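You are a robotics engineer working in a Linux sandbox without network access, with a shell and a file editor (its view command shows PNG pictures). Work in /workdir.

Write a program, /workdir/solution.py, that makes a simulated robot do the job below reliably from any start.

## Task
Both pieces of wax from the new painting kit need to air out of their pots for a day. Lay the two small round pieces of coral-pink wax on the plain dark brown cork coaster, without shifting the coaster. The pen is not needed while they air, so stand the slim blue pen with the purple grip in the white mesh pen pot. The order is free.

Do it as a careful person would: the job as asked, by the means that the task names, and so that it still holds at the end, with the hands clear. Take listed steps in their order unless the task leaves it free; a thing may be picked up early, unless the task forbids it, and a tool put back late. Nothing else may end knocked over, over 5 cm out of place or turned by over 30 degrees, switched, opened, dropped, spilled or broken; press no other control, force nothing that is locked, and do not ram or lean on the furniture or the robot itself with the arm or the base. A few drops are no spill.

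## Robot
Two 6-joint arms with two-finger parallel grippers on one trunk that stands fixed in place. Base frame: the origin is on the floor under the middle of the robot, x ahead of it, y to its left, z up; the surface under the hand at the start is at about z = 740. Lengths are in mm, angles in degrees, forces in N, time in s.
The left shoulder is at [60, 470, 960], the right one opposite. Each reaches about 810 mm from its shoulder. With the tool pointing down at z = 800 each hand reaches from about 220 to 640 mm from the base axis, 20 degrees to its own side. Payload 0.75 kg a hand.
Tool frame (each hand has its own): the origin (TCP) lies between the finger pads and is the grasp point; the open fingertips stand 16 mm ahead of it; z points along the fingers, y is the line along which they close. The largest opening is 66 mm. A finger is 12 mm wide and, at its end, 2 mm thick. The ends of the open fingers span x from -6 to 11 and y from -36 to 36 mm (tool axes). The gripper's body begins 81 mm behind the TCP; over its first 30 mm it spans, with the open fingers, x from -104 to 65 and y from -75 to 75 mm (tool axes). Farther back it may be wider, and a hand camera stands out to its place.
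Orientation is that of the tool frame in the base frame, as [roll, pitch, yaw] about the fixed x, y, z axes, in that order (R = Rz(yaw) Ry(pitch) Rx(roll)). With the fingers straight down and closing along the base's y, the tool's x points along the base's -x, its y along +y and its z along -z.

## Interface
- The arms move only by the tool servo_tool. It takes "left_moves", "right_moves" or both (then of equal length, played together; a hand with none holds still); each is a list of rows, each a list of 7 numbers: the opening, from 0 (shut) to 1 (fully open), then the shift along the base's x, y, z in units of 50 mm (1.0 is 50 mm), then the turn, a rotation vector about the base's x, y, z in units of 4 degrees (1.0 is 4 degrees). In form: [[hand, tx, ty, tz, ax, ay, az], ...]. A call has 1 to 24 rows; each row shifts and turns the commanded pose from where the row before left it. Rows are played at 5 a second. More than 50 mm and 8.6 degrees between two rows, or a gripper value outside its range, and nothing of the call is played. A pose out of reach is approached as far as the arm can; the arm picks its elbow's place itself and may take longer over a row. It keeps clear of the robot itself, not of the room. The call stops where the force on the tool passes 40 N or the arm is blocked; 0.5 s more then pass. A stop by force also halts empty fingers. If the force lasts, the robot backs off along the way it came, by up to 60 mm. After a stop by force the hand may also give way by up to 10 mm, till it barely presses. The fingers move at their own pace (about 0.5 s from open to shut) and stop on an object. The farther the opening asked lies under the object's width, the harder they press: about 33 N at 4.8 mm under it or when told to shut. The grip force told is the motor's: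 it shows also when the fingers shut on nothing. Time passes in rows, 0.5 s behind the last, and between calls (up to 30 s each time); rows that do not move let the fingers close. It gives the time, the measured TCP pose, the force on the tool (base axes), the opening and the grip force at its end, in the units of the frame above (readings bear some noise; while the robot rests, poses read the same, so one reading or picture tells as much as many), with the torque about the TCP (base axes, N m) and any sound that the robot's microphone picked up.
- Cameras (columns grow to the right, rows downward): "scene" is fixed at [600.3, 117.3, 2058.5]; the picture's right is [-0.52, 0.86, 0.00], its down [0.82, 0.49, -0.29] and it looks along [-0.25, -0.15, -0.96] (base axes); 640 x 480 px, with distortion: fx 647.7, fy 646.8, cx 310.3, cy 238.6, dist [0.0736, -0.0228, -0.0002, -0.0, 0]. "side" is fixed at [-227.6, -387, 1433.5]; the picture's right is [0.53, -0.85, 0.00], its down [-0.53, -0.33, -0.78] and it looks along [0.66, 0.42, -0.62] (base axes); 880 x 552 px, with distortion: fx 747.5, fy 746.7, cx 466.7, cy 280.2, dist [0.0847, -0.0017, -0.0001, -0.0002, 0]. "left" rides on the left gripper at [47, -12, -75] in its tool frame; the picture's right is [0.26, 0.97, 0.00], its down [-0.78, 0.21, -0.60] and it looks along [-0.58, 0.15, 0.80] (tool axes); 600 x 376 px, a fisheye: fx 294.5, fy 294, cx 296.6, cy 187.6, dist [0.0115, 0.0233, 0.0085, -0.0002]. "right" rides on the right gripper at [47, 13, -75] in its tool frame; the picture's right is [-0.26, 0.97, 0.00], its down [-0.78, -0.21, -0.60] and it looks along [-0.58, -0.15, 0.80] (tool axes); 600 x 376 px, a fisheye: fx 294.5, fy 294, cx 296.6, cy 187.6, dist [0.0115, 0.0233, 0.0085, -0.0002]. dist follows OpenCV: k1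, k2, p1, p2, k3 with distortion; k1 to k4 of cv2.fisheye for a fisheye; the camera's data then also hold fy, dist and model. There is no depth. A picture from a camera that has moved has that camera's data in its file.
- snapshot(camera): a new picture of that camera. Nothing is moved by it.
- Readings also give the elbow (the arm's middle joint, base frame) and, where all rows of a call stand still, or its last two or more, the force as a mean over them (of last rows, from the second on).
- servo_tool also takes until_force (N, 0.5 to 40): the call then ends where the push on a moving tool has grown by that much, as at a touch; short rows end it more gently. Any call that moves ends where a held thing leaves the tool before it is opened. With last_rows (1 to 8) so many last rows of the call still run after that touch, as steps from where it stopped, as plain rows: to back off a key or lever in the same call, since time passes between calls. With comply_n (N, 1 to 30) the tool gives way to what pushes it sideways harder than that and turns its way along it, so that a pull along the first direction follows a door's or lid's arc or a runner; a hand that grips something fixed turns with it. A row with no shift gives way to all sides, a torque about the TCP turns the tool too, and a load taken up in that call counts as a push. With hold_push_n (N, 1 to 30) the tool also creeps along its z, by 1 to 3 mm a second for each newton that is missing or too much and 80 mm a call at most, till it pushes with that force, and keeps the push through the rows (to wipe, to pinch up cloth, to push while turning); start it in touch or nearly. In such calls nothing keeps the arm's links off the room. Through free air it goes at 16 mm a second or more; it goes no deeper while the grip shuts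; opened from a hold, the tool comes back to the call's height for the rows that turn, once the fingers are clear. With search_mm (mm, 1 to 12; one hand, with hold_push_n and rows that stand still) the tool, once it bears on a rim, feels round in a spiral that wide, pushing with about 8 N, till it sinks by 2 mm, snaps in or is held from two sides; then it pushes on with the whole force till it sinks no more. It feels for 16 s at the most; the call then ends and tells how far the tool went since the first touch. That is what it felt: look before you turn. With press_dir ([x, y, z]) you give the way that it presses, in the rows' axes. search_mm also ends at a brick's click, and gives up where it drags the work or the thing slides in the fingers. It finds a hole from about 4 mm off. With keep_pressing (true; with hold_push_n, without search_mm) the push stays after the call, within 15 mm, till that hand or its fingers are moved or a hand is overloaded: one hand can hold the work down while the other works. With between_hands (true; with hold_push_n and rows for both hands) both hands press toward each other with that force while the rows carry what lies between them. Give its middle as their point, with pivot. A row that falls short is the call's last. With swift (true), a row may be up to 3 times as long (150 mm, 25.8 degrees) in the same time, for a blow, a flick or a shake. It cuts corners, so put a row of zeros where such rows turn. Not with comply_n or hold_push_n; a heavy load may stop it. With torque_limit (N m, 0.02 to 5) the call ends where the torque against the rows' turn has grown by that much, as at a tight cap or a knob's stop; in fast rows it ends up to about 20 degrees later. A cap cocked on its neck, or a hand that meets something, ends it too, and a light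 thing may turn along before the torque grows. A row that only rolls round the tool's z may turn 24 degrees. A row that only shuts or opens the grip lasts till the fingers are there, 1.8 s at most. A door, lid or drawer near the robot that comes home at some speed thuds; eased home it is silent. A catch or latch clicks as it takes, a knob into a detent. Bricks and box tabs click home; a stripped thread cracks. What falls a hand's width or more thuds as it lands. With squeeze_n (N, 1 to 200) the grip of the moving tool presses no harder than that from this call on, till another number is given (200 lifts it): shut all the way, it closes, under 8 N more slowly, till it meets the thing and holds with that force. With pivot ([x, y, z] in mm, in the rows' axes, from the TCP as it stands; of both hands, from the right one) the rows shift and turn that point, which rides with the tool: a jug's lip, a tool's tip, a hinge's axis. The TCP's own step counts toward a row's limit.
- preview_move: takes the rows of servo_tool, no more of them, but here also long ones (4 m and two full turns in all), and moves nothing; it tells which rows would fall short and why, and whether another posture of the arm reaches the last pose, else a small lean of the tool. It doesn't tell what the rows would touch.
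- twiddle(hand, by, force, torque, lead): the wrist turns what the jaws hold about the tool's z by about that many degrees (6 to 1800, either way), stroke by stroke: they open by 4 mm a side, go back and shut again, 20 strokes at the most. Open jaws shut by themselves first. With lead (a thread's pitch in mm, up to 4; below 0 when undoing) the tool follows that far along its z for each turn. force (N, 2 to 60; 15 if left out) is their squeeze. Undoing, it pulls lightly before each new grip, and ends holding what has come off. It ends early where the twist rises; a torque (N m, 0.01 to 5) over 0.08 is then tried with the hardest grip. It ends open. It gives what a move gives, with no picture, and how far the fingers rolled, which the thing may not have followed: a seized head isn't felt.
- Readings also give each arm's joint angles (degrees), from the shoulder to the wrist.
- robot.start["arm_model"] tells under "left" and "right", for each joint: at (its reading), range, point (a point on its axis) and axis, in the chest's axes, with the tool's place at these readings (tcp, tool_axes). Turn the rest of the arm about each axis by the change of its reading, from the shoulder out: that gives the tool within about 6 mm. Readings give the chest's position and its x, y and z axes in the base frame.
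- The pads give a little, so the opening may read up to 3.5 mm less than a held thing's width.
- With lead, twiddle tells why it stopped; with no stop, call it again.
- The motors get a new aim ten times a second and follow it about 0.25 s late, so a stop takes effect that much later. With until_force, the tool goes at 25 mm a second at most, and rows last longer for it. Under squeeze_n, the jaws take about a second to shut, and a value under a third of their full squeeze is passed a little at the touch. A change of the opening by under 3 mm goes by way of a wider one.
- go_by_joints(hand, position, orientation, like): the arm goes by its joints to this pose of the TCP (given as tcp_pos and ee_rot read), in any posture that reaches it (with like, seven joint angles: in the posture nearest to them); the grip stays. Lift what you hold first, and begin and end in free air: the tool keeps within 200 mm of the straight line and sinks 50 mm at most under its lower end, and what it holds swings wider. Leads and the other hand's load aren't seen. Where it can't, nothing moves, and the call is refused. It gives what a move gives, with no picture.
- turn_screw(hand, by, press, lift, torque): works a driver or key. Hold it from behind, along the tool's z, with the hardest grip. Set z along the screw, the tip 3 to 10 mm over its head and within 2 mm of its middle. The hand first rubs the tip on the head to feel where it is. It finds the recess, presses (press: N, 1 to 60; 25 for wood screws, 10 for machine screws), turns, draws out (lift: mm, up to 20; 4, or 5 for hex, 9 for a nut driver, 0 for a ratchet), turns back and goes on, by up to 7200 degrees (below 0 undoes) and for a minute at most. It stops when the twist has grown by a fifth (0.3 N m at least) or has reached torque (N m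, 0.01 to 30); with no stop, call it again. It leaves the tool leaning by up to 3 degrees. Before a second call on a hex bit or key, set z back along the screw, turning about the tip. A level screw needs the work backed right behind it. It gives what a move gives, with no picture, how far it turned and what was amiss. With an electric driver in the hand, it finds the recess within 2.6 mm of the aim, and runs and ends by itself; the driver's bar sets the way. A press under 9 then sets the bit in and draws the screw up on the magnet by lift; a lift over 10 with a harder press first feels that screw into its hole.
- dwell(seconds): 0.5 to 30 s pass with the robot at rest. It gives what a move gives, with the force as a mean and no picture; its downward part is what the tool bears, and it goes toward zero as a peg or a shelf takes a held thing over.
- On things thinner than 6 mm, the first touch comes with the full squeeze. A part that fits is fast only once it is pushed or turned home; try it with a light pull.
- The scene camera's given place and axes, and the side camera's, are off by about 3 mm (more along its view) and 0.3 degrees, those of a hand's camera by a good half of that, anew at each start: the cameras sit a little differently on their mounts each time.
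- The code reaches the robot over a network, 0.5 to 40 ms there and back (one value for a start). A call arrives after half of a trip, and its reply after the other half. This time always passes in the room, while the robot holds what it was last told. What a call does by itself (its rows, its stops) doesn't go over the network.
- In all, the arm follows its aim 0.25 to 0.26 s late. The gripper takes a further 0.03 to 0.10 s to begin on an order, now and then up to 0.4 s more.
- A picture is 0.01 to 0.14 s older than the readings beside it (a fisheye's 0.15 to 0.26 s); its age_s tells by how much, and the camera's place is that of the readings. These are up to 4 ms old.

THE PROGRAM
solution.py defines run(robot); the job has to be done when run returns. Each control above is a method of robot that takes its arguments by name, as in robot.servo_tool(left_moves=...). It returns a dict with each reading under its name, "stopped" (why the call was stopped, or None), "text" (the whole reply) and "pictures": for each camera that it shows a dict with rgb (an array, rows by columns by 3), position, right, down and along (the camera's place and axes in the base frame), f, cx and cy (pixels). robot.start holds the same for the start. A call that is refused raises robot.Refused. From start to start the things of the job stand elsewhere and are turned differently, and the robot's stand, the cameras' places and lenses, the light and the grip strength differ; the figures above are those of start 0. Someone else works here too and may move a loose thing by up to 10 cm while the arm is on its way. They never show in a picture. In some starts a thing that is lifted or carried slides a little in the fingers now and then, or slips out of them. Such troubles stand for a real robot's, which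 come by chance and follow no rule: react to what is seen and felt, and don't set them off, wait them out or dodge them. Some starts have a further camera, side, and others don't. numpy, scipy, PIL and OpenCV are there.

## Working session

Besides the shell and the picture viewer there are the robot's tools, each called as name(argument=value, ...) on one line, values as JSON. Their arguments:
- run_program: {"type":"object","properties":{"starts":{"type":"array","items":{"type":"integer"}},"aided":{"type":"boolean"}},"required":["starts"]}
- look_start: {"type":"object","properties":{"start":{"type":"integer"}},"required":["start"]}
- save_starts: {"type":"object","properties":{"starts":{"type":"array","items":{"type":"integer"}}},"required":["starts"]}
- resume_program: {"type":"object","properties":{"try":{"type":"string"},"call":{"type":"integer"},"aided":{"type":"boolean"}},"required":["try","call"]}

Start 0 reads:
clock: 0.0
left_tcp_pos: [411.8, 68.9, 954.0]
left_ee_rot: [179.3, -0.6, 179.9]
left_force: [0.9, -1.2, 1.9]
left_torque: [0.05, 0.04, 0.04]
left_opening: 66.0
left_finger_force: 0.0
left_joint angles: [48.7, 39.6, 0.0, 50.4, 0.1, 91.0, 48.6]
left_elbow: [215.8, 291.9, 1153.0]
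right_tcp_pos: [412.7, -241.2, 994.6]
right_ee_rot: [-179.6, -0.5, -179.9]
right_force: [-1.0, -0.5, -0.5]
right_torque: [-0.03, -0.05, 0.01]
right_opening: 66.0
right_finger_force: 0.1
right_joint angles: [33.0, 13.1, 0.0, 85.4, -0.1, 82.2, 32.9]
right_elbow: [166.0, -401.0, 1239.1]
chest position: [0.0, 0.2, 959.9]
chest axes: [[1.0, 0.0, 0.0], [0.0, 1.0, 0.0], [0.0, 0.0, 1.0]]
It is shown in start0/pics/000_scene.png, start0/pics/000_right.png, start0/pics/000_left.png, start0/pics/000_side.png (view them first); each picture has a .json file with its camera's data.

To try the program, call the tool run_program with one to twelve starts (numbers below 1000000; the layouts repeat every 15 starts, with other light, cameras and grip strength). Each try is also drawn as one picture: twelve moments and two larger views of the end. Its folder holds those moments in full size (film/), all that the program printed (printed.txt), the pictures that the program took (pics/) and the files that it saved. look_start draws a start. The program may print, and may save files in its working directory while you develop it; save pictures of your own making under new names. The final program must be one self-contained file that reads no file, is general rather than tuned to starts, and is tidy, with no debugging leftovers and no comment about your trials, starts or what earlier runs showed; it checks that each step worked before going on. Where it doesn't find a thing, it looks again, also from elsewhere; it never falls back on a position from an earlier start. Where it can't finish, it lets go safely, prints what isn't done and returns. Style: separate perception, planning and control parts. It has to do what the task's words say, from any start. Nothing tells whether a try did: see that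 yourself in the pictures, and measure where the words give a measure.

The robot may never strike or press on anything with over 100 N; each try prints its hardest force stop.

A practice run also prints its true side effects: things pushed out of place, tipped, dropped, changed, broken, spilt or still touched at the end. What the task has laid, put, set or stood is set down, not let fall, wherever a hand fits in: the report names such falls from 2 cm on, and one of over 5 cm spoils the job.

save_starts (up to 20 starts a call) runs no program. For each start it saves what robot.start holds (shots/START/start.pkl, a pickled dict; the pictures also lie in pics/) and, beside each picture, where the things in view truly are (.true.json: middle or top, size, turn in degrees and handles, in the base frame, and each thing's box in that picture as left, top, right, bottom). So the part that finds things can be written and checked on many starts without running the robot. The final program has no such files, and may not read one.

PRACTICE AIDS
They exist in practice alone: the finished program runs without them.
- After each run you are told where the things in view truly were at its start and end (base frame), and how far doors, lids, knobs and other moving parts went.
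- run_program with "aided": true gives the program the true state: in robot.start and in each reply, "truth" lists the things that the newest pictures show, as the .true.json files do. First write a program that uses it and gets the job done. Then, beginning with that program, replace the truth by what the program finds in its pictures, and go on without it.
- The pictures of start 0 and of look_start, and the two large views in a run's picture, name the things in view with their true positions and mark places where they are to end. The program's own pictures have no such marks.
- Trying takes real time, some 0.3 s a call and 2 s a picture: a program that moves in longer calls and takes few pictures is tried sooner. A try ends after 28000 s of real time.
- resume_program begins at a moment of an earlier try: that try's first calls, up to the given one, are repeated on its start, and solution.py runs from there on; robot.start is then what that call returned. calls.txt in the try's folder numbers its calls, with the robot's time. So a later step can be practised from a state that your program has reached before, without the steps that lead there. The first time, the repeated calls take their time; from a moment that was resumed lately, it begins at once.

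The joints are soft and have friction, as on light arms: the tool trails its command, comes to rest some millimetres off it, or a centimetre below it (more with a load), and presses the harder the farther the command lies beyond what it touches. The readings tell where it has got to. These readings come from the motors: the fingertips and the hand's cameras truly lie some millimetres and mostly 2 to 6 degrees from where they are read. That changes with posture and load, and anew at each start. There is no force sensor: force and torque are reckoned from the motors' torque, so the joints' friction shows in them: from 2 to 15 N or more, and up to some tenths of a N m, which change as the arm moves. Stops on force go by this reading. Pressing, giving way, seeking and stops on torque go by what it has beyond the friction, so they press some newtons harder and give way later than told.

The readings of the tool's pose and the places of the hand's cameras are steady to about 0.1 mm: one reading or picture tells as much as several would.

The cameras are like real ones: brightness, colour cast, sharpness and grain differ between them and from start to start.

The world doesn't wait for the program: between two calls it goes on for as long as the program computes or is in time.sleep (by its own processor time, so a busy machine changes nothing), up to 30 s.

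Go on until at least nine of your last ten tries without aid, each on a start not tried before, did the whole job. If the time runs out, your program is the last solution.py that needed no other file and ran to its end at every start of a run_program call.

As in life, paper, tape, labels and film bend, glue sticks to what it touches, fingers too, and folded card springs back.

```bash
cd /workdir; ls -laR . | head -50; cat start0/pics/*.json; nproc; python3 -c "import cv2, scipy, numpy; print(cv2.__version__, scipy.__version__, numpy.__version__)"; pip list 2>/dev/null
```

```text
.:
total 16
drwxr-xr-x  4 agent agent 4096 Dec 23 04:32 .
drwxr-xr-x 22 root  root  4096 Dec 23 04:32 ..
drwxr-xr-x  2 agent agent 4096 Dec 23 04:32 pics
drwxr-xr-x  3 agent agent 4096 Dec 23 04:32 start0

./pics:
total 8
drwxr-xr-x 2 agent agent 4096 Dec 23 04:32 .
drwxr-xr-x 4 agent agent 4096 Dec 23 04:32 ..

./start0:
total 12
drwxr-xr-x 3 agent agent 4096 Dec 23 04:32 .
drwxr-xr-x 4 agent agent 4096 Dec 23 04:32 ..
drwxr-xr-x 2 agent agent 4096 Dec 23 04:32 pics

./start0/pics:
total 1788
drwxr-xr-x 2 agent agent   4096 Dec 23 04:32 .
drwxr-xr-x 3 agent agent   4096 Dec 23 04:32 ..
-rw-r--r-- 1 agent agent    268 Jan  1  1970 000_left.json
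-rw-r--r-- 1 agent agent 292849 Jan  1  1970 000_left.png
-rw-r--r-- 1 agent agent    273 Jan  1  1970 000_right.json
-rw-r--r-- 1 agent agent 300892 Jan  1  1970 000_right.png
-rw-r--r-- 1 agent agent    268 Jan  1  1970 000_scene.json
-rw-r--r-- 1 agent agent 459673 Jan  1  1970 000_scene.png
-rw-r--r-- 1 agent agent    276 Jan  1  1970 000_side.json
-rw-r--r-- 1 agent agent 744861 Jan  1  1970 000_side.png
{"position": [365.7, 55.5, 1030.0], "right": [-0.255, 0.9668, 0.013], "down": [0.7823, 0.1984, 0.5904], "along": [0.5683, 0.1607, -0.807], "f": 294.5, "cx": 296.6, "cy": 187.6, "fy": 294.0, "dist": [0.0115, 0.0233, 0.0085, -0.0002], "model": "fisheye", "age_s": 0.225}{"position": [364.3, -228.5, 1070.4], "right": [0.2537, 0.9672, -0.0112], "down": [0.7815, -0.1981, 0.5916], "along": [0.57, -0.1588, -0.8061], "f": 294.5, "cx": 296.6, "cy": 187.6, "fy": 294.0, "dist": [0.0115, 0.0233, 0.0085, -0.0002], "model": "fisheye", "age_s": 0.255}{"position": [600.3, 117.3, 2058.5], "right": [-0.515, 0.8572, 0.0], "down": [0.82, 0.4927, -0.2912], "along": [-0.2496, -0.15, -0.9567], "f": 647.7, "cx": 310.3, "cy": 238.6, "fy": 646.8, "dist": [0.0736, -0.0228, -0.0002, -0.0, 0], "model": "radial", "age_s": 0.104}{"position": [-227.6, -387.0, 1433.5], "right": [0.531, -0.8474, 0.0], "down": [-0.5277, -0.3307, -0.7824], "along": [0.663, 0.4154, -0.6228], "f": 747.5, "cx": 466.7, "cy": 280.2, "fy": 746.7, "dist": [0.0847, -0.0017, -0.0001, -0.0002, 0], "model": "radial", "age_s": 0.058}2
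4.12.0 1.16.1 2.3.5
```

View /workdir/start0/pics/000_scene.png

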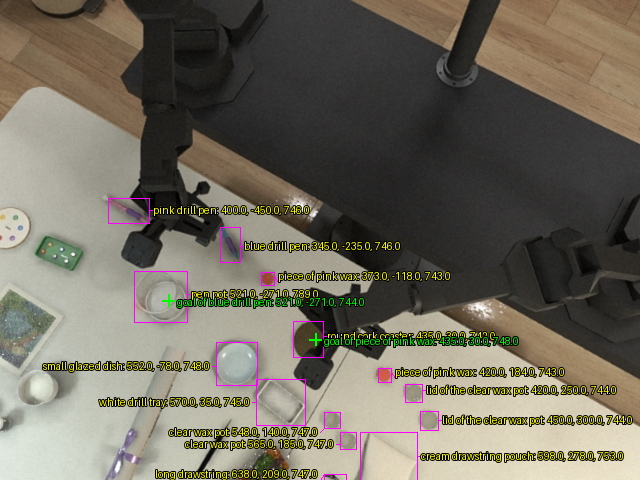

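View /workdir/start0/pics/000_right.png

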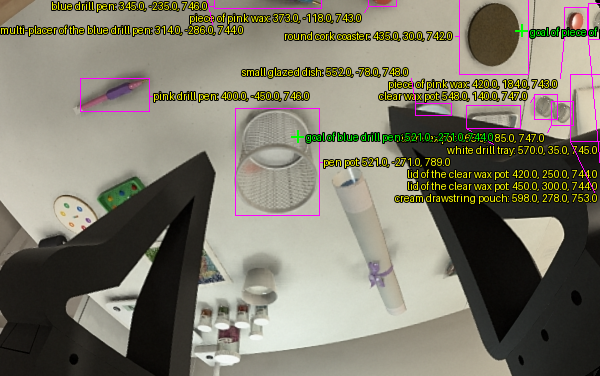

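View /workdir/start0/pics/000_left.png

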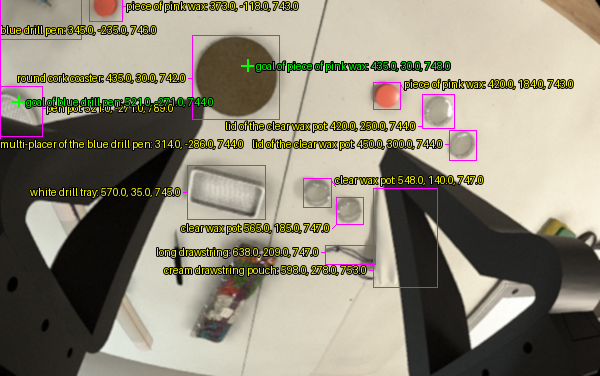

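View /workdir/start0/pics/000_side.png

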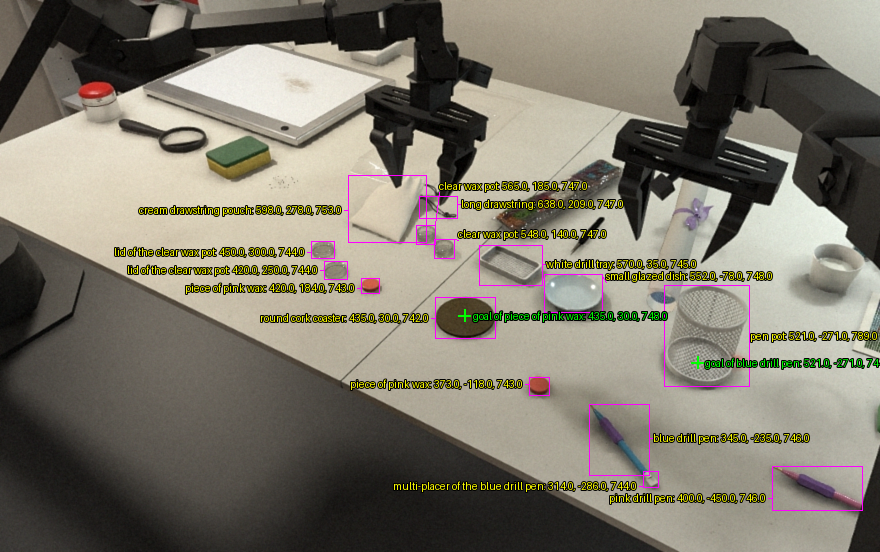

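save_starts(starts=[0,1,2,3,4,5,6,7,8,9,10,11,12,13,14,15,16,17,18,19])

```text
shots/0: start.pkl, pics/000_scene.true.json, pics/000_right.true.json, pics/000_left.true.json, pics/000_side.true.json
shots/1: start.pkl, pics/000_scene.true.json, pics/000_right.true.json, pics/000_left.true.json, pics/000_side.true.json
shots/2: start.pkl, pics/000_scene.true.json, pics/000_right.true.json, pics/000_left.true.json, pics/000_side.true.json
shots/3: start.pkl, pics/000_scene.true.json, pics/000_right.true.json, pics/000_left.true.json, pics/000_side.true.json
shots/4: start.pkl, pics/000_scene.true.json, pics/000_right.true.json, pics/000_left.true.json, pics/000_side.true.json
shots/5: start.pkl, pics/000_scene.true.json, pics/000_right.true.json, pics/000_left.true.json, pics/000_side.true.json
shots/6: start.pkl, pics/000_scene.true.json, pics/000_right.true.json, pics/000_left.true.json, pics/000_side.true.json
shots/7: start.pkl, pics/000_scene.true.json, pics/000_right.true.json, pics/000_left.true.json, pics/000_side.true.json
shots/8: start.pkl, pics/000_scene.true.json, pics/000_right.true.json, pics/000_left.true.json, pics/000_side.true.json
shots/9: start.pkl, pics/000_scene.true.json, pics/000_right.true.json, pics/000_left.true.json, pics/000_side.true.json
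shots/10: start.pkl, pics/000_scene.true.json, pics/000_right.true.json, pics/000_left.true.json, pics/000_side.true.json
shots/11: start.pkl, pics/000_scene.true.json, pics/000_right.true.json, pics/000_left.true.json, pics/000_side.true.json
shots/12: start.pkl, pics/000_scene.true.json, pics/000_right.true.json, pics/000_left.true.json, pics/000_side.true.json
shots/13: start.pkl, pics/000_scene.true.json, pics/000_right.true.json, pics/000_left.true.json, pics/000_side.true.json
shots/14: start.pkl, pics/000_scene.true.json, pics/000_right.true.json, pics/000_left.true.json, pics/000_side.true.json
shots/15: start.pkl, pics/000_scene.true.json, pics/000_right.true.json, pics/000_left.true.json, pics/000_side.true.json
shots/16: start.pkl, pics/000_scene.true.json, pics/000_right.true.json, pics/000_left.true.json, pics/000_side.true.json
shots/17: start.pkl, pics/000_scene.true.json, pics/000_right.true.json, pics/000_left.true.json, pics/000_side.true.json
shots/18: start.pkl, pics/000_scene.true.json, pics/000_right.true.json, pics/000_left.true.json, pics/000_side.true.json
shots/19: start.pkl, pics/000_scene.true.json, pics/000_right.true.json, pics/000_left.true.json, pics/000_side.true.json
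```

```bash
cd /workdir; ls shots/*/pics | head -60; cat shots/0/pics/000_scene.true.json; echo; python3 -c "
import pickle
s=pickle.load(open('shots/0/start.pkl','rb'))
for k,v in s.items():
    if k=='pictures':
        for c,p in v.items(): print(c,{a:(b if a!='rgb' else b.shape) for a,b in p.items()})
    else: print(k,repr(v))
"
```

```text
shots/0/pics:
000_left.json
000_left.png
000_left.true.json
000_right.json
000_right.png
000_right.true.json
000_scene.json
000_scene.png
000_scene.true.json
000_side.json
000_side.png
000_side.true.json

shots/1/pics:
000_left.json
000_left.png
000_left.true.json
000_right.json
000_right.png
000_right.true.json
000_scene.json
000_scene.png
000_scene.true.json
000_side.json
000_side.png
000_side.true.json

shots/10/pics:
000_left.json
000_left.png
000_left.true.json
000_right.json
000_right.png
000_right.true.json
000_scene.json
000_scene.png
000_scene.true.json
000_side.json
000_side.png
000_side.true.json

shots/11/pics:
000_left.json
000_left.png
000_left.true.json
000_right.json
000_right.png
000_right.true.json
000_scene.json
000_scene.png
000_scene.true.json
000_side.json
000_side.png
000_side.true.json

shots/12/pics:
000_left.json
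000_left.png
000_left.true.json
{"time_s": 0.0, "things": [{"name": "piece of pink wax", "centre": [420.0, 184.0, 743.0], "size": [26.0, 26.0, 7.0], "yaw": 92.0, "tilt": 0, "foot_top_z": [740.0, 747.0], "box": [378, 368, 391, 382]}, {"name": "round cork coaster", "centre": [435.0, 30.0, 742.0], "size": [82.0, 82.0, 5.0], "yaw": 42.0, "tilt": 0, "foot_top_z": [740.0, 745.0], "box": [293, 321, 323, 357]}, {"name": "piece of pink wax", "centre": [373.0, -118.0, 743.0], "size": [26.0, 26.0, 7.0], "yaw": 35.0, "tilt": 0, "foot_top_z": [740.0, 747.0], "box": [261, 272, 274, 285]}, {"name": "blue drill pen", "centre": [345.0, -235.0, 746.0], "size": [114.0, 14.0, 12.0], "yaw": -121.0, "tilt": 2, "foot_top_z": [738.0, 754.0], "box": [220, 227, 240, 262]}, {"name": "pen pot", "top": [521.0, -271.0, 744.0], "size": [55.0, 55.0], "yaw": -126.0}, {"name": "pen pot", "centre": [521.0, -271.0, 789.0], "size": [80.0, 80.0, 98.0], "yaw": -126.0, "tilt": 0, "foot_top_z": [740.0, 838.0], "box": [134, 271, 187, 322]}, {"name": "clear wax pot", "centre": [548.0, 140.0, 747.0], "size": [30.0, 30.0, 15.0], "yaw": -90.0, "tilt": 0, "foot_top_z": [740.0, 755.0], "box": [324, 412, 340, 428]}, {"name": "white drill tray", "centre": [570.0, 35.0, 745.0], "size": [88.0, 48.0, 11.0], "yaw": -96.0, "tilt": 0, "foot_top_z": [740.0, 751.0], "box": [256, 379, 305, 425]}, {"name": "lid of the clear wax pot", "centre": [420.0, 250.0, 744.0], "size": [34.0, 34.0, 8.0], "yaw": -90.0, "tilt": 0, "foot_top_z": [740.0, 748.0], "box": [405, 384, 422, 402]}, {"name": "multi-placer of the blue drill pen", "centre": [314.0, -286.0, 744.0], "size": [16.0, 10.0, 8.0], "yaw": -121.0, "tilt": 2, "foot_top_z": [740.0, 748.0]}, {"name": "clear wax pot", "centre": [565.0, 185.0, 747.0], "size": [30.0, 30.0, 15.0], "yaw":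 -90.0, "tilt": 0, "foot_top_z": [740.0, 755.0], "box": [340, 432, 356, 449]}, {"name": "small glazed dish", "centre": [552.0, -78.0, 748.0], "size": [82.0, 80.0, 16.0], "yaw": -90.0, "tilt": 0, "foot_top_z": [740.0, 756.0], "box": [216, 342, 257, 385]}, {"name": "lid of the clear wax pot", "centre": [450.0, 300.0, 744.0], "size": [34.0, 34.0, 8.0], "yaw": -90.0, "tilt": 0, "foot_top_z": [740.0, 748.0], "box": [420, 411, 438, 430]}, {"name": "pink drill pen", "centre": [400.0, -450.0, 746.0], "size": [114.0, 14.0, 12.0], "yaw": -90.0, "tilt": 2, "foot_top_z": [738.0, 754.0], "box": [108, 198, 149, 223]}, {"name": "long drawstring", "centre": [638.0, 209.0, 747.0], "corners": [[635.0, 245.0, 759.0], [632.0, 245.0, 759.0], [641.0, 178.0, 742.0], [642.0, 178.0, 743.0]], "top_z": 760.0, "box": [324, 474, 346, 486]}, {"name": "cream drawstring pouch", "centre": [598.0, 278.0, 753.0], "corners": [[676.0, 262.0, 767.0], [650.0, 321.0, 755.0], [529.0, 315.0, 746.0], [528.0, 213.0, 744.0]], "top_z": 778.0, "box": [360, 432, 417, 486]}]}
stopped None
text 'clock: 0.0\nleft_tcp_pos: [411.8, 68.9, 954.0]\nleft_ee_rot: [179.3, -0.6, 179.9]\nleft_force: [0.9, -1.2, 1.9]\nleft_torque: [0.05, 0.04, 0.04]\nleft_opening: 66.0\nleft_finger_force: 0.0\nleft_joint angles: [48.7, 39.6, 0.0, 50.4, 0.1, 91.0, 48.6]\nleft_elbow: [215.8, 291.9, 1153.0]\nright_tcp_pos: [412.7, -241.2, 994.6]\nright_ee_rot: [-179.6, -0.5, -179.9]\nright_force: [-1.0, -0.5, -0.5]\nright_torque: [-0.03, -0.05, 0.01]\nright_opening: 66.0\nright_finger_force: 0.1\nright_joint angles: [33.0, 13.1, 0.0, 85.4, -0.1, 82.2, 32.9]\nright_elbow: [166.0, -401.0, 1239.1]\nchest position: [0.0, 0.2, 959.9]\nchest axes: [[1.0, 0.0, 0.0], [0.0, 1.0, 0.0], [0.0, 0.0, 1.0]]'
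clock 0.0
left_tcp_pos [411.8, 68.9, 954.0]
left_ee_rot [179.3, -0.6, 179.9]
left_force [0.9, -1.2, 1.9]
left_torque [0.05, 0.04, 0.04]
left_opening 66.0
left_finger_force 0.0
left_joint angles [48.7, 39.6, 0.0, 50.4, 0.1, 91.0, 48.6]
left_elbow [215.8, 291.9, 1153.0]
right_tcp_pos [412.7, -241.2, 994.6]
right_ee_rot [-179.6, -0.5, -179.9]
right_force [-1.0, -0.5, -0.5]
right_torque [-0.03, -0.05, 0.01]
right_opening 66.0
right_finger_force 0.1
right_joint angles [33.0, 13.1, 0.0, 85.4, -0.1, 82.2, 32.9]
right_elbow [166.0, -401.0, 1239.1]
chest position [0.0, 0.2, 959.9]
chest axes [[1.0, 0.0, 0.0], [0.0, 1.0, 0.0], [0.0, 0.0, 1.0]]
scene {'position': array([ 600.3,  117.3, 2058.5]), 'right': array([-0.515 ,  0.8572,  0.    ]), 'down': array([ 0.82  ,  0.4927, -0.2912]), 'along': array([-0.2496, -0.15  , -0.9567]), 'f': 647.7, 'cx': 310.3, 'cy': 238.6, 'fy': 646.8, 'dist': array([ 0.0736, -0.0228, -0.0002, -0.    ,  0.    ]), 'model': 'radial', 'age_s': 0.104, 'rgb': (480, 640, 3)}
right {'position': array([ 364.3, -228.5, 1070.4]), 'right': array([ 0.2537,  0.9672, -0.0112]), 'down': array([ 0.7815, -0.1981,  0.5916]), 'along': array([ 0.57  , -0.1588, -0.8061]), 'f': 294.5, 'cx': 296.6, 'cy': 187.6, 'fy': 294.0, 'dist': array([ 0.0115,  0.0233,  0.0085, -0.0002]), 'model': 'fisheye', 'age_s': 0.255, 'rgb': (376, 600, 3)}
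left {'position': array([ 365.7,   55.5, 1030. ]), 'right': array([-0.255 ,  0.9668,  0.013 ]), 'down': array([0.7823, 0.1984, 0.5904]), 'along': array([ 0.5683,  0.1607, -0.807 ]), 'f': 294.5, 'cx': 296.6, 'cy': 187.6, 'fy': 294.0, 'dist': array([ 0.0115,  0.0233,  0.0085, -0.0002]), 'model': 'fisheye', 'age_s': 0.225, 'rgb': (376, 600, 3)}
side {'position': array([-227.6, -387. , 1433.5]), 'right': array([ 0.531 , -0.8474,  0.    ]), 'down': array([-0.5277, -0.3307, -0.7824]), 'along': array([ 0.663 ,  0.4154, -0.6228]), 'f': 747.5, 'cx': 466.7, 'cy': 280.2, 'fy': 746.7, 'dist': array([ 0.0847, -0.0017, -0.0001, -0.0002,  0.    ]), 'model': 'radial', 'age_s': 0.058, 'rgb': (552, 880, 3)}
arm_model {'left': {'at': [48.73, 39.55, 0.0, 50.4, 0.07, 91.02, 48.58], 'range': [[-175.0, 175.0], [-104.0, 70.0], [0.0, 0.0], [2.0, 178.0], [-175.0, 175.0], [-105.0, 126.0], [-175.0, 175.0]], 'point': [[60.0, 470.0, -48.1], [60.0, 470.0, 0.0], [60.0, 470.0, 0.0], [216.3, 291.9, 193.4], [348.2, 141.6, 193.6], [414.2, 66.5, 193.7], [412.9, 67.7, 88.9]], 'axis': [[0.0, 0.0, -1.0], [0.7516, 0.6597, 0.0], [0.0, 0.0, 0.0], [0.7516, 0.6597, 0.0], [-0.6597, 0.7516, -0.0009], [0.7516, 0.6597, -0.0011], [0.012, -0.0119, 0.9999]], 'slides': [False, False, False, False, False, False, False], 'tcp': [411.9, 68.8, -6.0], 'tool_axes': [[-0.9999, 0.0017, 0.0112], [0.0018, 0.9999, 0.0119], [-0.0112, 0.0119, -0.9999]]}, 'right': {'at': [33.03, 13.13, 0.0, 85.36, -0.06, 82.23, 32.91], 'range': [[-175.0, 175.0], [-104.0, 70.0], [0.0, 0.0], [2.0, 178.0], [-175.0, 175.0], [-105.0, 126.0], [-175.0, 175.0]], 'point': [[60.0, -470.0, -48.0], [60.0, -470.0, 0.0], [60.0, -470.0, 0.0], [165.8, -401.2, 278.6], [331.6, -293.4, 249.1], [414.5, -239.5, 234.3], [413.5, -240.3, 129.6]], 'axis': [[0.0, 0.0, 1.0], [-0.545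, 0.8384, 0.0], [0.0, 0.0, 0.0], [-0.545, 0.8384, 0.0], [0.8292, 0.5391, -0.1477], [-0.5452, 0.8383, -0.0011], [-0.01, -0.0078, -0.9999]], 'slides': [False, False, False, False, False, False, False], 'tcp': [412.6, -241.1, 34.6], 'tool_axes': [[-1.0, -0.0014, 0.0092], [-0.0015, 1.0, -0.0078], [-0.0092, -0.0078, -0.9999]]}}
```

```bash
cd /workdir; cat > dump.py <<'E'
import pickle,json,glob,sys
for i in range(int(sys.argv[1]),int(sys.argv[2])):
    s=pickle.load(open(f'shots/{i}/start.pkl','rb'))
    print('==',i,list(s['pictures']),s['left_tcp_pos'],s['right_tcp_pos'],s['left_ee_rot'],s['right_ee_rot'],s['chest position'],s['pictures']['scene']['position'],s['pictures']['scene']['rgb'].shape,s['pictures']['scene']['f'], s['arm_model']['left']['point'][1])
    seen={}
    for f in glob.glob(f'shots/{i}/pics/*.true.json'):
        for t in json.load(open(f))['things']:
            if 'centre' in t: seen[(t['name'],tuple(t['centre']))]=t
    for k,t in sorted(seen.items()):
        if any(w in k[0] for w in ['pink wax','coaster','pen']):
            print('   ',k,t.get('size'),t.get('yaw'),t.get('foot_top_z'))
    print('    others:',[ (k[0],k[1][:2]) for k in sorted(seen) if not any(w in k[0] for w in ['pink wax','coaster','pen'])])
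E
python3 dump.py 0 17
```

```text
== 0 ['scene', 'right', 'left', 'side'] [411.8, 68.9, 954.0] [412.7, -241.2, 994.6] [179.3, -0.6, 179.9] [-179.6, -0.5, -179.9] [0.0, 0.2, 959.9] [ 600.3  117.3 2058.5] (480, 640, 3) 647.7 [60.0, 470.0, 0.0]
    ('blue drill pen', (345.0, -235.0, 746.0)) [114.0, 14.0, 12.0] -121.0 [738.0, 754.0]
    ('multi-placer of the blue drill pen', (314.0, -286.0, 744.0)) [16.0, 10.0, 8.0] -121.0 [740.0, 748.0]
    ('pen pot', (521.0, -271.0, 789.0)) [80.0, 80.0, 98.0] -126.0 [740.0, 838.0]
    ('piece of pink wax', (373.0, -118.0, 743.0)) [26.0, 26.0, 7.0] 35.0 [740.0, 747.0]
    ('piece of pink wax', (420.0, 184.0, 743.0)) [26.0, 26.0, 7.0] 92.0 [740.0, 747.0]
    ('pink drill pen', (400.0, -450.0, 746.0)) [114.0, 14.0, 12.0] -90.0 [738.0, 754.0]
    ('round cork coaster', (435.0, 30.0, 742.0)) [82.0, 82.0, 5.0] 42.0 [740.0, 745.0]
    others: [('clear wax pot', (548.0, 140.0)), ('clear wax pot', (565.0, 185.0)), ('cream drawstring pouch', (598.0, 278.0)), ('lid of the clear wax pot', (420.0, 250.0)), ('lid of the clear wax pot', (450.0, 300.0)), ('long drawstring', (638.0, 209.0)), ('small glazed dish', (552.0, -78.0)), ('white drill tray', (570.0, 35.0))]
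== 1 ['scene', 'right', 'left', 'side'] [332.8, 120.0, 998.7] [403.3, -292.1, 1051.5] [179.5, -0.4, 179.8] [-179.6, -0.5, -179.9] [0.1, 0.0, 960.1] [  22.2  -85.8 1690.6] (480, 640, 3) 501.3 [60.0, 470.0, 0.0]
    ('blue drill pen', (276.0, -193.0, 746.0)) [114.0, 14.0, 12.0] -166.0 [738.0, 754.0]
    ('multi-placer of the pink drill pen', (350.0, -460.0, 744.0)) [16.0, 10.0, 8.0] -90.0 [740.0, 748.0]
    ('pen pot', (575.0, -232.0, 789.0)) [80.0, 80.0, 98.0] 15.0 [740.0, 838.0]
    ('piece of pink wax', (325.0, 114.0, 743.0)) [26.0, 26.0, 7.0] 122.0 [740.0, 747.0]
    ('piece of pink wax', (342.0, -82.0, 743.0)) [26.0, 26.0, 7.0] 157.0 [740.0, 747.0]
    ('pink drill pen', (350.0, -400.0, 746.0)) [114.0, 14.0, 12.0] -90.0 [738.0, 754.0]
    ('round cork coaster', (422.0, 101.0, 742.0)) [82.0, 82.0, 5.0] -61.0 [740.0, 745.0]
    others: [('clear wax pot', (498.0, 190.0)), ('clear wax pot', (515.0, 235.0)), ('green flat-backed gem', (506.0, -446.0)), ('lid of the clear wax pot', (370.0, 300.0)), ('lid of the clear wax pot', (400.0, 350.0)), ('red flat-backed gem', (487.0, -443.0)), ('small glazed dish', (502.0, -28.0)), ('white drill tray', (520.0, 85.0))]
== 2 ['scene', 'right', 'left', 'side'] [375.7, 260.0, 1045.8] [329.7, -128.7, 983.9] [179.6, -0.5, 179.9] [-179.4, -0.4, 180.0] [0.1, 0.1, 959.8] [ 197.2   22.6 1703.6] (480, 640, 3) 518.6 [60.0, 470.0, 0.0]
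    ('blue drill pen', (345.0, -35.0, 746.0)) [114.0, 14.0, 12.0] -89.0 [738.0, 754.0]
    ('multi-placer of the blue drill pen', (346.0, -95.0, 744.0)) [16.0, 10.0, 8.0] -89.0 [740.0, 748.0]
    ('multi-placer of the pink drill pen', (350.0, -410.0, 744.0)) [16.0, 10.0, 8.0] -90.0 [740.0, 748.0]
    ('pen pot', (482.0, -118.0, 789.0)) [80.0, 80.0, 98.0] -9.0 [740.0, 838.0]
    ('piece of pink wax', (333.0, -136.0, 743.0)) [26.0, 26.0, 7.0] 169.0 [740.0, 747.0]
    ('piece of pink wax', (374.0, 299.0, 743.0)) [26.0, 26.0, 7.0] 139.0 [740.0, 747.0]
    ('pink drill pen', (350.0, -350.0, 746.0)) [114.0, 14.0, 12.0] -90.0 [738.0, 754.0]
    ('round cork coaster', (411.0, 197.0, 742.0)) [82.0, 82.0, 5.0] -167.0 [740.0, 745.0]
    others: [('clear wax pot', (498.0, 240.0)), ('clear wax pot', (515.0, 285.0)), ('cream drawstring pouch', (548.0, 378.0)), ('lid of the clear wax pot', (370.0, 350.0)), ('lid of the clear wax pot', (400.0, 400.0)), ('small glazed dish', (502.0, 22.0)), ('white drill tray', (520.0, 135.0))]
== 3 ['scene', 'right', 'left', 'side'] [335.4, 114.3, 994.6] [357.9, -216.9, 997.9] [179.5, -0.3, -180.0] [-179.6, -0.3, -179.9] [-0.2, 0.1, 960.2] [ 148.9  195.6 2031.9] (480, 640, 3) 647.7 [60.0, 470.0, 0.0]
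    ('blue drill pen', (354.0, -299.0, 746.0)) [114.0, 14.0, 12.0] -7.0 [738.0, 754.0]
    ('multi-placer of the blue drill pen', (414.0, -306.0, 744.0)) [16.0, 10.0, 8.0] -7.0 [740.0, 748.0]
    ('multi-placer of the pink drill pen', (350.0, -460.0, 744.0)) [16.0, 10.0, 8.0] -90.0 [740.0, 748.0]
    ('pen pot', (473.0, -197.0, 789.0)) [80.0, 80.0, 98.0] -163.0 [740.0, 838.0]
    ('piece of pink wax', (350.0, 218.0, 743.0)) [26.0, 26.0, 7.0] -154.0 [740.0, 747.0]
    ('piece of pink wax', (358.0, -68.0, 743.0)) [26.0, 26.0, 7.0] -125.0 [740.0, 747.0]
    ('pink drill pen', (350.0, -400.0, 746.0)) [114.0, 14.0, 12.0] -90.0 [738.0, 754.0]
    ('round cork coaster', (288.0, 60.0, 742.0)) [82.0, 82.0, 5.0] -172.0 [740.0, 745.0]
    others: [('clear wax pot', (498.0, 190.0)), ('clear wax pot', (515.0, 235.0)), ('lid of the clear wax pot', (370.0, 300.0)), ('lid of the clear wax pot', (400.0, 350.0)), ('red flat-backed gem', (487.0, -443.0)), ('small glazed dish', (502.0, -28.0)), ('white drill tray', (520.0, 85.0))]
== 4 ['scene', 'right', 'left', 'side'] [346.9, 233.7, 1051.9] [401.9, -112.3, 950.7] [179.6, -0.5, 179.9] [-179.3, -0.7, 180.0] [0.2, -0.0, 959.9] [ 644.8  -53.  1702.5] (480, 640, 3) 467.7 [60.0, 470.0, 0.0]
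    ('blue drill pen', (385.0, -56.0, 746.0)) [114.0, 14.0, 12.0] -137.0 [738.0, 754.0]
    ('multi-placer of the blue drill pen', (341.0, -97.0, 744.0)) [16.0, 10.0, 8.0] -137.0 [740.0, 748.0]
    ('multi-placer of the pink drill pen', (350.0, -360.0, 744.0)) [16.0, 10.0, 8.0] -90.0 [740.0, 748.0]
    ('pen pot', (592.0, -134.0, 789.0)) [80.0, 80.0, 98.0] 77.0 [740.0, 838.0]
    ('piece of pink wax', (277.0, 40.0, 743.0)) [26.0, 26.0, 7.0] 40.0 [740.0, 747.0]
    ('piece of pink wax', (304.0, 285.0, 743.0)) [26.0, 26.0, 7.0] 120.0 [740.0, 747.0]
    ('pink drill pen', (350.0, -300.0, 746.0)) [114.0, 14.0, 12.0] -90.0 [738.0, 754.0]
    ('round cork coaster', (411.0, 265.0, 742.0)) [82.0, 82.0, 5.0] -64.0 [740.0, 745.0]
    others: [('blue flat-backed gem', (491.0, -370.0)), ('clear wax pot', (498.0, 290.0)), ('green drill tray', (500.0, -370.0)), ('green flat-backed gem', (506.0, -346.0)), ('purple flat-backed gem', (510.0, -373.0)), ('red flat-backed gem', (487.0, -343.0)), ('small glazed dish', (502.0, 72.0))]
== 5 ['scene', 'right', 'left', 'side'] [339.5, 101.4, 1000.3] [365.8, -203.1, 1032.9] [179.3, -0.4, -180.0] [-179.6, -0.3, -180.0] [0.2, 0.0, 960.2] [  34.6  198.4 1715.9] (480, 640, 3) 556.7 [60.0, 470.0, 0.0]
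    ('blue drill pen', (290.0, -161.0, 746.0)) [114.0, 14.0, 12.0] -147.0 [738.0, 754.0]
    ('multi-placer of the blue drill pen', (239.0, -194.0, 743.0)) [16.0, 10.0, 8.0] -147.0 [739.0, 748.0]
    ('multi-placer of the pink drill pen', (400.0, -410.0, 744.0)) [16.0, 10.0, 8.0] -90.0 [740.0, 748.0]
    ('pen pot', (541.0, -220.0, 789.0)) [80.0, 80.0, 98.0] 107.0 [740.0, 838.0]
    ('piece of pink wax', (405.0, -82.0, 743.0)) [26.0, 26.0, 7.0] -9.0 [740.0, 747.0]
    ('piece of pink wax', (484.0, 287.0, 743.0)) [26.0, 26.0, 7.0] -114.0 [740.0, 747.0]
    ('pink drill pen', (400.0, -350.0, 746.0)) [114.0, 14.0, 12.0] -90.0 [738.0, 754.0]
    ('round cork coaster', (370.0, 129.0, 742.0)) [82.0, 82.0, 5.0] 172.0 [740.0, 745.0]
    others: [('clear wax pot', (548.0, 240.0)), ('clear wax pot', (565.0, 285.0)), ('green drill tray', (550.0, -420.0)), ('lid of the clear wax pot', (420.0, 350.0)), ('lid of the clear wax pot', (450.0, 400.0)), ('small glazed dish', (552.0, 22.0)), ('white drill tray', (570.0, 135.0))]
== 6 ['scene', 'right', 'left', 'side'] [382.8, 168.2, 960.0] [377.5, -179.8, 969.1] [179.5, -0.5, 180.0] [-179.6, -0.5, -179.9] [0.1, -0.0, 959.9] [ 203.7  263.9 2080.2] (480, 640, 3) 647.7 [60.0, 470.0, 0.0]
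    ('blue drill pen', (266.0, -163.0, 746.0)) [114.0, 14.0, 12.0] -122.0 [738.0, 754.0]
    ('multi-placer of the blue drill pen', (234.0, -214.0, 744.0)) [16.0, 10.0, 8.0] -122.0 [740.0, 748.0]
    ('pen pot', (498.0, -201.0, 789.0)) [80.0, 80.0, 98.0] 1.0 [740.0, 838.0]
    ('piece of pink wax', (300.0, -26.0, 743.0)) [26.0, 26.0, 7.0] -8.0 [740.0, 747.0]
    ('piece of pink wax', (382.0, 267.0, 743.0)) [26.0, 26.0, 7.0] 158.0 [740.0, 747.0]
    ('pink drill pen', (300.0, -350.0, 746.0)) [114.0, 14.0, 12.0] -90.0 [738.0, 754.0]
    ('round cork coaster', (320.0, 139.0, 742.0)) [82.0, 82.0, 5.0] -117.0 [740.0, 745.0]
    others: [('clear wax pot', (448.0, 240.0)), ('clear wax pot', (465.0, 285.0)), ('cream drawstring pouch', (498.0, 378.0)), ('lid of the clear wax pot', (320.0, 350.0)), ('long drawstring', (538.0, 309.0)), ('red flat-backed gem', (437.0, -393.0)), ('small glazed dish', (452.0, 22.0)), ('white drill tray', (470.0, 135.0))]
== 7 ['scene', 'right', 'left', 'side'] [314.2, 162.8, 1052.6] [334.1, -117.5, 1015.3] [179.6, -0.4, 180.0] [-179.5, -0.3, -179.9] [0.0, -0.1, 959.9] [ 584.   -46.3 1663. ] (480, 640, 3) 515.1 [60.0, 470.0, 0.0]
    ('blue drill pen', (325.0, -125.0, 746.0)) [114.0, 14.0, 12.0] 145.0 [738.0, 754.0]
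    ('multi-placer of the blue drill pen', (276.0, -90.0, 744.0)) [16.0, 10.0, 8.0] 145.0 [740.0, 748.0]
    ('multi-placer of the pink drill pen', (350.0, -360.0, 744.0)) [16.0, 10.0, 8.0] -90.0 [740.0, 748.0]
    ('pen pot', (497.0, -163.0, 789.0)) [80.0, 80.0, 98.0] 173.0 [740.0, 838.0]
    ('piece of pink wax', (300.0, 204.0, 743.0)) [26.0, 26.0, 7.0] -133.0 [740.0, 747.0]
    ('piece of pink wax', (441.0, -34.0, 743.0)) [26.0, 26.0, 7.0] -49.0 [740.0, 747.0]
    ('pink drill pen', (350.0, -300.0, 746.0)) [114.0, 14.0, 12.0] -90.0 [738.0, 754.0]
    ('round cork coaster', (418.0, 185.0, 742.0)) [82.0, 82.0, 5.0] -147.0 [740.0, 745.0]
    others: [('blue flat-backed gem', (491.0, -370.0)), ('clear wax pot', (498.0, 290.0)), ('green flat-backed gem', (506.0, -346.0)), ('lid of the clear wax pot', (370.0, 400.0)), ('red flat-backed gem', (487.0, -343.0)), ('small glazed dish', (502.0, 72.0)), ('white drill tray', (520.0, 185.0))]
== 8 ['scene', 'right', 'left', 'side'] [374.9, 184.8, 956.1] [375.6, -183.7, 1004.7] [179.6, -0.5, 179.9] [-179.5, -0.5, 180.0] [0.0, 0.1, 960.2] [ 1.4000e+00 -2.3300e+01  1.6643e+03] (480, 640, 3) 647.7 [60.0, 470.0, 0.0]
    ('blue drill pen', (318.0, -166.0, 746.0)) [114.0, 14.0, 12.0] 84.0 [738.0, 754.0]
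    ('multi-placer of the blue drill pen', (325.0, -106.0, 744.0)) [16.0, 10.0, 8.0] 84.0 [740.0, 748.0]
    ('pen pot', (437.0, -195.0, 789.0)) [80.0, 80.0, 98.0] -46.0 [740.0, 838.0]
    ('piece of pink wax', (325.0, -29.0, 743.0)) [26.0, 26.0, 7.0] 69.0 [740.0, 747.0]
    ('piece of pink wax', (333.0, 220.0, 743.0)) [26.0, 26.0, 7.0] 56.0 [740.0, 747.0]
    ('pink drill pen', (300.0, -350.0, 746.0)) [114.0, 14.0, 12.0] -90.0 [738.0, 754.0]
    ('round cork coaster', (331.0, 104.0, 742.0)) [82.0, 82.0, 5.0] -7.0 [740.0, 745.0]
    others: [('clear wax pot', (448.0, 240.0)), ('clear wax pot', (465.0, 285.0)), ('cream drawstring pouch', (498.0, 378.0)), ('lid of the clear wax pot', (320.0, 350.0)), ('lid of the clear wax pot', (350.0, 400.0)), ('long drawstring', (538.0, 309.0)), ('small glazed dish', (452.0, 22.0)), ('white drill tray', (470.0, 135.0))]
== 9 ['scene', 'right', 'left', 'side'] [342.6, 92.6, 1045.7] [353.3, -223.6, 963.8] [179.3, -0.4, -180.0] [-179.5, -0.3, -179.8] [-0.1, -0.1, 960.2] [ 573.8 -126.3 1706. ] (480, 640, 3) 534.7 [60.0, 470.0, 0.0]
    ('blue drill pen', (358.0, -239.0, 746.0)) [114.0, 14.0, 12.0] 74.0 [738.0, 754.0]
    ('multi-placer of the blue drill pen', (374.0, -181.0, 744.0)) [16.0, 10.0, 8.0] 74.0 [740.0, 748.0]
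    ('multi-placer of the pink drill pen', (350.0, -460.0, 744.0)) [16.0, 10.0, 8.0] -90.0 [740.0, 748.0]
    ('pen pot', (558.0, -252.0, 789.0)) [80.0, 80.0, 98.0] 151.0 [740.0, 838.0]
    ('piece of pink wax', (372.0, -130.0, 743.0)) [26.0, 26.0, 7.0] 70.0 [740.0, 747.0]
    ('piece of pink wax', (414.0, 154.0, 743.0)) [26.0, 26.0, 7.0] 128.0 [740.0, 747.0]
    ('pink drill pen', (350.0, -400.0, 746.0)) [114.0, 14.0, 12.0] -90.0 [738.0, 754.0]
    ('round cork coaster', (368.0, 39.0, 742.0)) [82.0, 82.0, 5.0] -150.0 [740.0, 745.0]
    others: [('blue flat-backed gem', (491.0, -470.0)), ('clear wax pot', (498.0, 190.0)), ('green drill tray', (500.0, -470.0)), ('green flat-backed gem', (506.0, -446.0)), ('red flat-backed gem', (487.0, -443.0)), ('small glazed dish', (502.0, -28.0)), ('white drill tray', (520.0, 85.0))]
== 10 ['scene', 'right', 'left', 'side'] [396.5, 132.6, 972.0] [354.0, -222.1, 1051.1] [179.4, -0.6, 179.9] [-179.7, -0.5, -180.0] [-0.0, -0.1, 960.1] [9.3200e+01 3.0000e-01 1.7409e+03] (480, 640, 3) 479.5 [60.0, 470.0, 0.0]
    ('blue drill pen', (310.0, -176.0, 746.0)) [114.0, 14.0, 12.0] -12.0 [738.0, 754.0]
    ('multi-placer of the blue drill pen', (369.0, -189.0, 744.0)) [16.0, 10.0, 8.0] -12.0 [740.0, 748.0]
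    ('piece of pink wax', (351.0, -42.0, 743.0)) [26.0, 26.0, 7.0] -47.0 [740.0, 747.0]
    ('piece of pink wax', (431.0, 140.0, 743.0)) [26.0, 26.0, 7.0] 88.0 [740.0, 747.0]
    ('pink drill pen', (400.0, -450.0, 746.0)) [114.0, 14.0, 12.0] -90.0 [738.0, 754.0]
    ('round cork coaster', (467.0, 38.0, 742.0)) [82.0, 82.0, 5.0] -101.0 [740.0, 745.0]
    others: [('clear wax pot', (548.0, 140.0)), ('clear wax pot', (565.0, 185.0)), ('cream drawstring pouch', (598.0, 278.0)), ('lid of the clear wax pot', (420.0, 250.0)), ('lid of the clear wax pot', (450.0, 300.0)), ('long drawstring', (638.0, 209.0)), ('short drawstring', (669.0, 239.0)), ('small glazed dish', (552.0, -78.0)), ('white drill tray', (570.0, 35.0))]
== 11 ['scene', 'right', 'left', 'side'] [334.6, 116.0, 1005.6] [311.4, -168.1, 1054.1] [179.3, -0.5, 179.9] [-179.6, -0.4, -179.9] [0.0, 0.1, 960.0] [ 664.6   18.8 1755.6] (480, 640, 3) 513.9 [60.0, 470.0, 0.0]
    ('blue drill pen', (307.0, -174.0, 746.0)) [114.0, 14.0, 12.0] 86.0 [738.0, 754.0]
    ('multi-placer of the blue drill pen', (311.0, -114.0, 744.0)) [16.0, 10.0, 8.0] 86.0 [740.0, 748.0]
    ('multi-placer of the pink drill pen', (400.0, -410.0, 744.0)) [16.0, 10.0, 8.0] -90.0 [740.0, 748.0]
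    ('piece of pink wax', (357.0, -45.0, 743.0)) [26.0, 26.0, 7.0] 11.0 [740.0, 747.0]
    ('piece of pink wax', (483.0, 245.0, 743.0)) [26.0, 26.0, 7.0] -41.0 [740.0, 747.0]
    ('pink drill pen', (400.0, -350.0, 746.0)) [114.0, 14.0, 12.0] -90.0 [738.0, 754.0]
    ('round cork coaster', (383.0, 101.0, 742.0)) [82.0, 82.0, 5.0] 39.0 [740.0, 745.0]
    others: [('clear wax pot', (548.0, 240.0)), ('clear wax pot', (565.0, 285.0)), ('lid of the clear wax pot', (420.0, 350.0)), ('lid of the clear wax pot', (450.0, 400.0)), ('long drawstring', (638.0, 309.0)), ('red flat-backed gem', (537.0, -393.0)), ('small glazed dish', (552.0, 22.0)), ('white drill tray', (570.0, 135.0))]
== 12 ['scene', 'right', 'left', 'side'] [388.4, 154.8, 961.8] [333.2, -118.7, 1025.3] [179.4, -0.5, 179.9] [-179.4, -0.5, -180.0] [-0.1, -0.1, 960.1] [  78.4  128.6 1679.4] (480, 640, 3) 449.1 [60.0, 470.0, 0.0]
    ('blue drill pen', (324.0, -121.0, 746.0)) [114.0, 14.0, 12.0] -155.0 [738.0, 754.0]
    ('multi-placer of the blue drill pen', (270.0, -147.0, 744.0)) [16.0, 10.0, 8.0] -155.0 [740.0, 748.0]
    ('pen pot', (528.0, -165.0, 789.0)) [80.0, 80.0, 98.0] -159.0 [740.0, 838.0]
    ('piece of pink wax', (395.0, 142.0, 743.0)) [26.0, 26.0, 7.0] -27.0 [740.0, 747.0]
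    ('piece of pink wax', (429.0, -39.0, 743.0)) [26.0, 26.0, 7.0] -160.0 [740.0, 747.0]
    ('pink drill pen', (350.0, -300.0, 746.0)) [114.0, 14.0, 12.0] -90.0 [738.0, 754.0]
    ('round cork coaster', (306.0, 160.0, 742.0)) [82.0, 82.0, 5.0] 7.0 [740.0, 745.0]
    others: [('black pointed tweezers', (657.0, 120.0)), ('clear wax pot', (498.0, 290.0)), ('clear wax pot', (515.0, 335.0)), ('lid of the clear wax pot', (370.0, 400.0)), ('long drawstring', (588.0, 359.0)), ('small glazed dish', (502.0, 72.0)), ('upper arm of the tweezers', (670.0, 120.0)), ('white drill tray', (520.0, 185.0))]
== 13 ['scene', 'right', 'left', 'side'] [381.0, 171.4, 956.7] [400.8, -117.6, 965.5] [179.6, -0.4, 179.8] [-179.4, -0.6, -180.0] [0.1, -0.3, 960.0] [ 585.  -256.5 2026.4] (480, 640, 3) 647.7 [60.0, 470.0, 0.0]
    ('blue drill pen', (400.0, -92.0, 746.0)) [114.0, 14.0, 12.0] 66.0 [738.0, 754.0]
    ('multi-placer of the blue drill pen', (424.0, -37.0, 744.0)) [16.0, 10.0, 8.0] 66.0 [740.0, 748.0]
    ('multi-placer of the pink drill pen', (350.0, -360.0, 744.0)) [16.0, 10.0, 8.0] -90.0 [740.0, 748.0]
    ('pen pot', (547.0, -165.0, 789.0)) [80.0, 80.0, 98.0] -120.0 [740.0, 838.0]
    ('piece of pink wax', (394.0, 39.0, 743.0)) [26.0, 26.0, 7.0] -159.0 [740.0, 747.0]
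    ('piece of pink wax', (406.0, 253.0, 743.0)) [26.0, 26.0, 7.0] -31.0 [740.0, 747.0]
    ('pink drill pen', (350.0, -300.0, 746.0)) [114.0, 14.0, 12.0] -90.0 [738.0, 754.0]
    ('round cork coaster', (335.0, 137.0, 742.0)) [82.0, 82.0, 5.0] -145.0 [740.0, 745.0]
    others: [('clear wax pot', (498.0, 290.0)), ('clear wax pot', (515.0, 335.0)), ('green flat-backed gem', (506.0, -346.0)), ('lid of the clear wax pot', (370.0, 400.0)), ('red flat-backed gem', (487.0, -343.0)), ('small glazed dish', (502.0, 72.0)), ('white drill tray', (520.0, 185.0))]
== 14 ['scene', 'right', 'left', 'side'] [372.5, 190.5, 961.7] [327.0, -136.6, 1036.8] [179.7, -0.3, 179.9] [-179.5, -0.4, -179.9] [-0.2, -0.2, 960.0] [ 539.3 -203.9 1673.3] (480, 640, 3) 454.5 [60.0, 470.0, 0.0]
    ('blue drill pen', (286.0, -229.0, 746.0)) [114.0, 14.0, 12.0] 96.0 [738.0, 754.0]
    ('multi-placer of the blue drill pen', (280.0, -169.0, 744.0)) [16.0, 10.0, 8.0] 96.0 [740.0, 748.0]
    ('pen pot', (517.0, -208.0, 789.0)) [80.0, 80.0, 98.0] -69.0 [740.0, 838.0]
    ('piece of pink wax', (286.0, 30.0, 743.0)) [26.0, 26.0, 7.0] 10.0 [740.0, 747.0]
    ('piece of pink wax', (305.0, 185.0, 743.0)) [26.0, 26.0, 7.0] -117.0 [740.0, 747.0]
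    ('round cork coaster', (385.0, 172.0, 742.0)) [82.0, 82.0, 5.0] 91.0 [740.0, 745.0]
    others: [('clear wax pot', (498.0, 240.0)), ('clear wax pot', (515.0, 285.0)), ('cream drawstring pouch', (548.0, 378.0)), ('lid of the clear wax pot', (370.0, 350.0)), ('lid of the clear wax pot', (400.0, 400.0)), ('long drawstring', (588.0, 309.0)), ('short drawstring', (619.0, 339.0)), ('small glazed dish', (502.0, 22.0)), ('white drill tray', (520.0, 135.0))]
== 15 ['scene', 'right', 'left', 'side'] [284.0, 57.8, 1042.0] [392.4, -221.6, 965.2] [179.3, -0.5, 180.0] [-179.6, -0.4, -180.0] [0.0, 0.0, 960.0] [ 234.6   54.6 1739.4] (480, 640, 3) 429.4 [60.0, 470.0, 0.0]
    ('blue drill pen', (345.0, -235.0, 746.0)) [114.0, 14.0, 12.0] -121.0 [738.0, 754.0]
    ('multi-placer of the blue drill pen', (314.0, -286.0, 744.0)) [16.0, 10.0, 8.0] -121.0 [740.0, 748.0]
    ('multi-placer of the pink drill pen', (400.0, -510.0, 744.0)) [16.0, 10.0, 8.0] -90.0 [740.0, 748.0]
    ('pen pot', (521.0, -271.0, 789.0)) [80.0, 80.0, 98.0] -126.0 [740.0, 838.0]
    ('piece of pink wax', (373.0, -118.0, 743.0)) [26.0, 26.0, 7.0] 35.0 [740.0, 747.0]
    ('piece of pink wax', (420.0, 184.0, 743.0)) [26.0, 26.0, 7.0] 92.0 [740.0, 747.0]
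    ('pink drill pen', (400.0, -450.0, 746.0)) [114.0, 14.0, 12.0] -90.0 [738.0, 754.0]
    ('round cork coaster', (435.0, 30.0, 742.0)) [82.0, 82.0, 5.0] 42.0 [740.0, 745.0]
    others: [('blue flat-backed gem', (541.0, -520.0)), ('clear wax pot', (548.0, 140.0)), ('green flat-backed gem', (556.0, -496.0)), ('lid of the clear wax pot', (420.0, 250.0)), ('lid of the clear wax pot', (450.0, 300.0)), ('red flat-backed gem', (537.0, -493.0)), ('small glazed dish', (552.0, -78.0)), ('white drill tray', (570.0, 35.0))]
== 16 ['scene', 'right', 'left', 'side'] [346.6, 70.8, 974.6] [400.3, -280.7, 1037.3] [179.5, -0.3, 179.9] [-179.6, -0.5, -179.9] [-0.2, -0.2, 960.1] [ 311.3 -142.9 1744.7] (480, 640, 3) 602.9 [60.0, 470.0, 0.0]
    ('blue drill pen', (276.0, -193.0, 746.0)) [114.0, 14.0, 12.0] -166.0 [738.0, 754.0]
    ('multi-placer of the blue drill pen', (218.0, -208.0, 744.0)) [16.0, 10.0, 8.0] -166.0 [740.0, 748.0]
    ('multi-placer of the pink drill pen', (350.0, -460.0, 744.0)) [16.0, 10.0, 8.0] -90.0 [740.0, 748.0]
    ('pen pot', (575.0, -232.0, 789.0)) [80.0, 80.0, 98.0] 15.0 [740.0, 838.0]
    ('piece of pink wax', (325.0, 114.0, 743.0)) [26.0, 26.0, 7.0] 122.0 [740.0, 747.0]
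    ('piece of pink wax', (342.0, -82.0, 743.0)) [26.0, 26.0, 7.0] 157.0 [740.0, 747.0]
    ('pink drill pen', (350.0, -400.0, 746.0)) [114.0, 14.0, 12.0] -90.0 [738.0, 754.0]
    ('round cork coaster', (422.0, 101.0, 742.0)) [82.0, 82.0, 5.0] -61.0 [740.0, 745.0]
    others: [('clear wax pot', (498.0, 190.0)), ('clear wax pot', (515.0, 235.0)), ('green flat-backed gem', (506.0, -446.0)), ('lid of the clear wax pot', (370.0, 300.0)), ('red flat-backed gem', (487.0, -443.0)), ('small glazed dish', (502.0, -28.0)), ('white drill tray', (520.0, 85.0))]
```

```bash
cd /workdir; mkdir -p v; cat > mont.py <<'E'
import pickle,sys,cv2,numpy as np
cam=sys.argv[1]; out=sys.argv[2]; cols=int(sys.argv[3]); ids=[int(a) for a in sys.argv[4:]]
ims=[]
for i in ids:
    s=pickle.load(open(f'shots/{i}/start.pkl','rb'))
    if cam not in s['pictures']: continue
    im=s['pictures'][cam]['rgb'][:,:,::-1].copy()
    cv2.putText(im,str(i),(5,20),0,0.7,(0,255,0),2); ims.append(im)
h=max(i.shape[0] for i in ims);w=max(i.shape[1] for i in ims)
rows=(len(ims)+cols-1)//cols
M=np.zeros((rows*h,cols*w,3),np.uint8)
for k,im in enumerate(ims): M[k//cols*h:k//cols*h+im.shape[0],k%cols*w:k%cols*w+im.shape[1]]=im
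cv2.imwrite(out,M)
E
python3 mont.py scene v/a.png 3 0 1 2 3 4 5; python3 mont.py scene v/b.png 3 6 7 8 9 10 11;  python3 mont.py scene v/c.png 3 12 13 14 15 16 17
```

```text
(no output)
```

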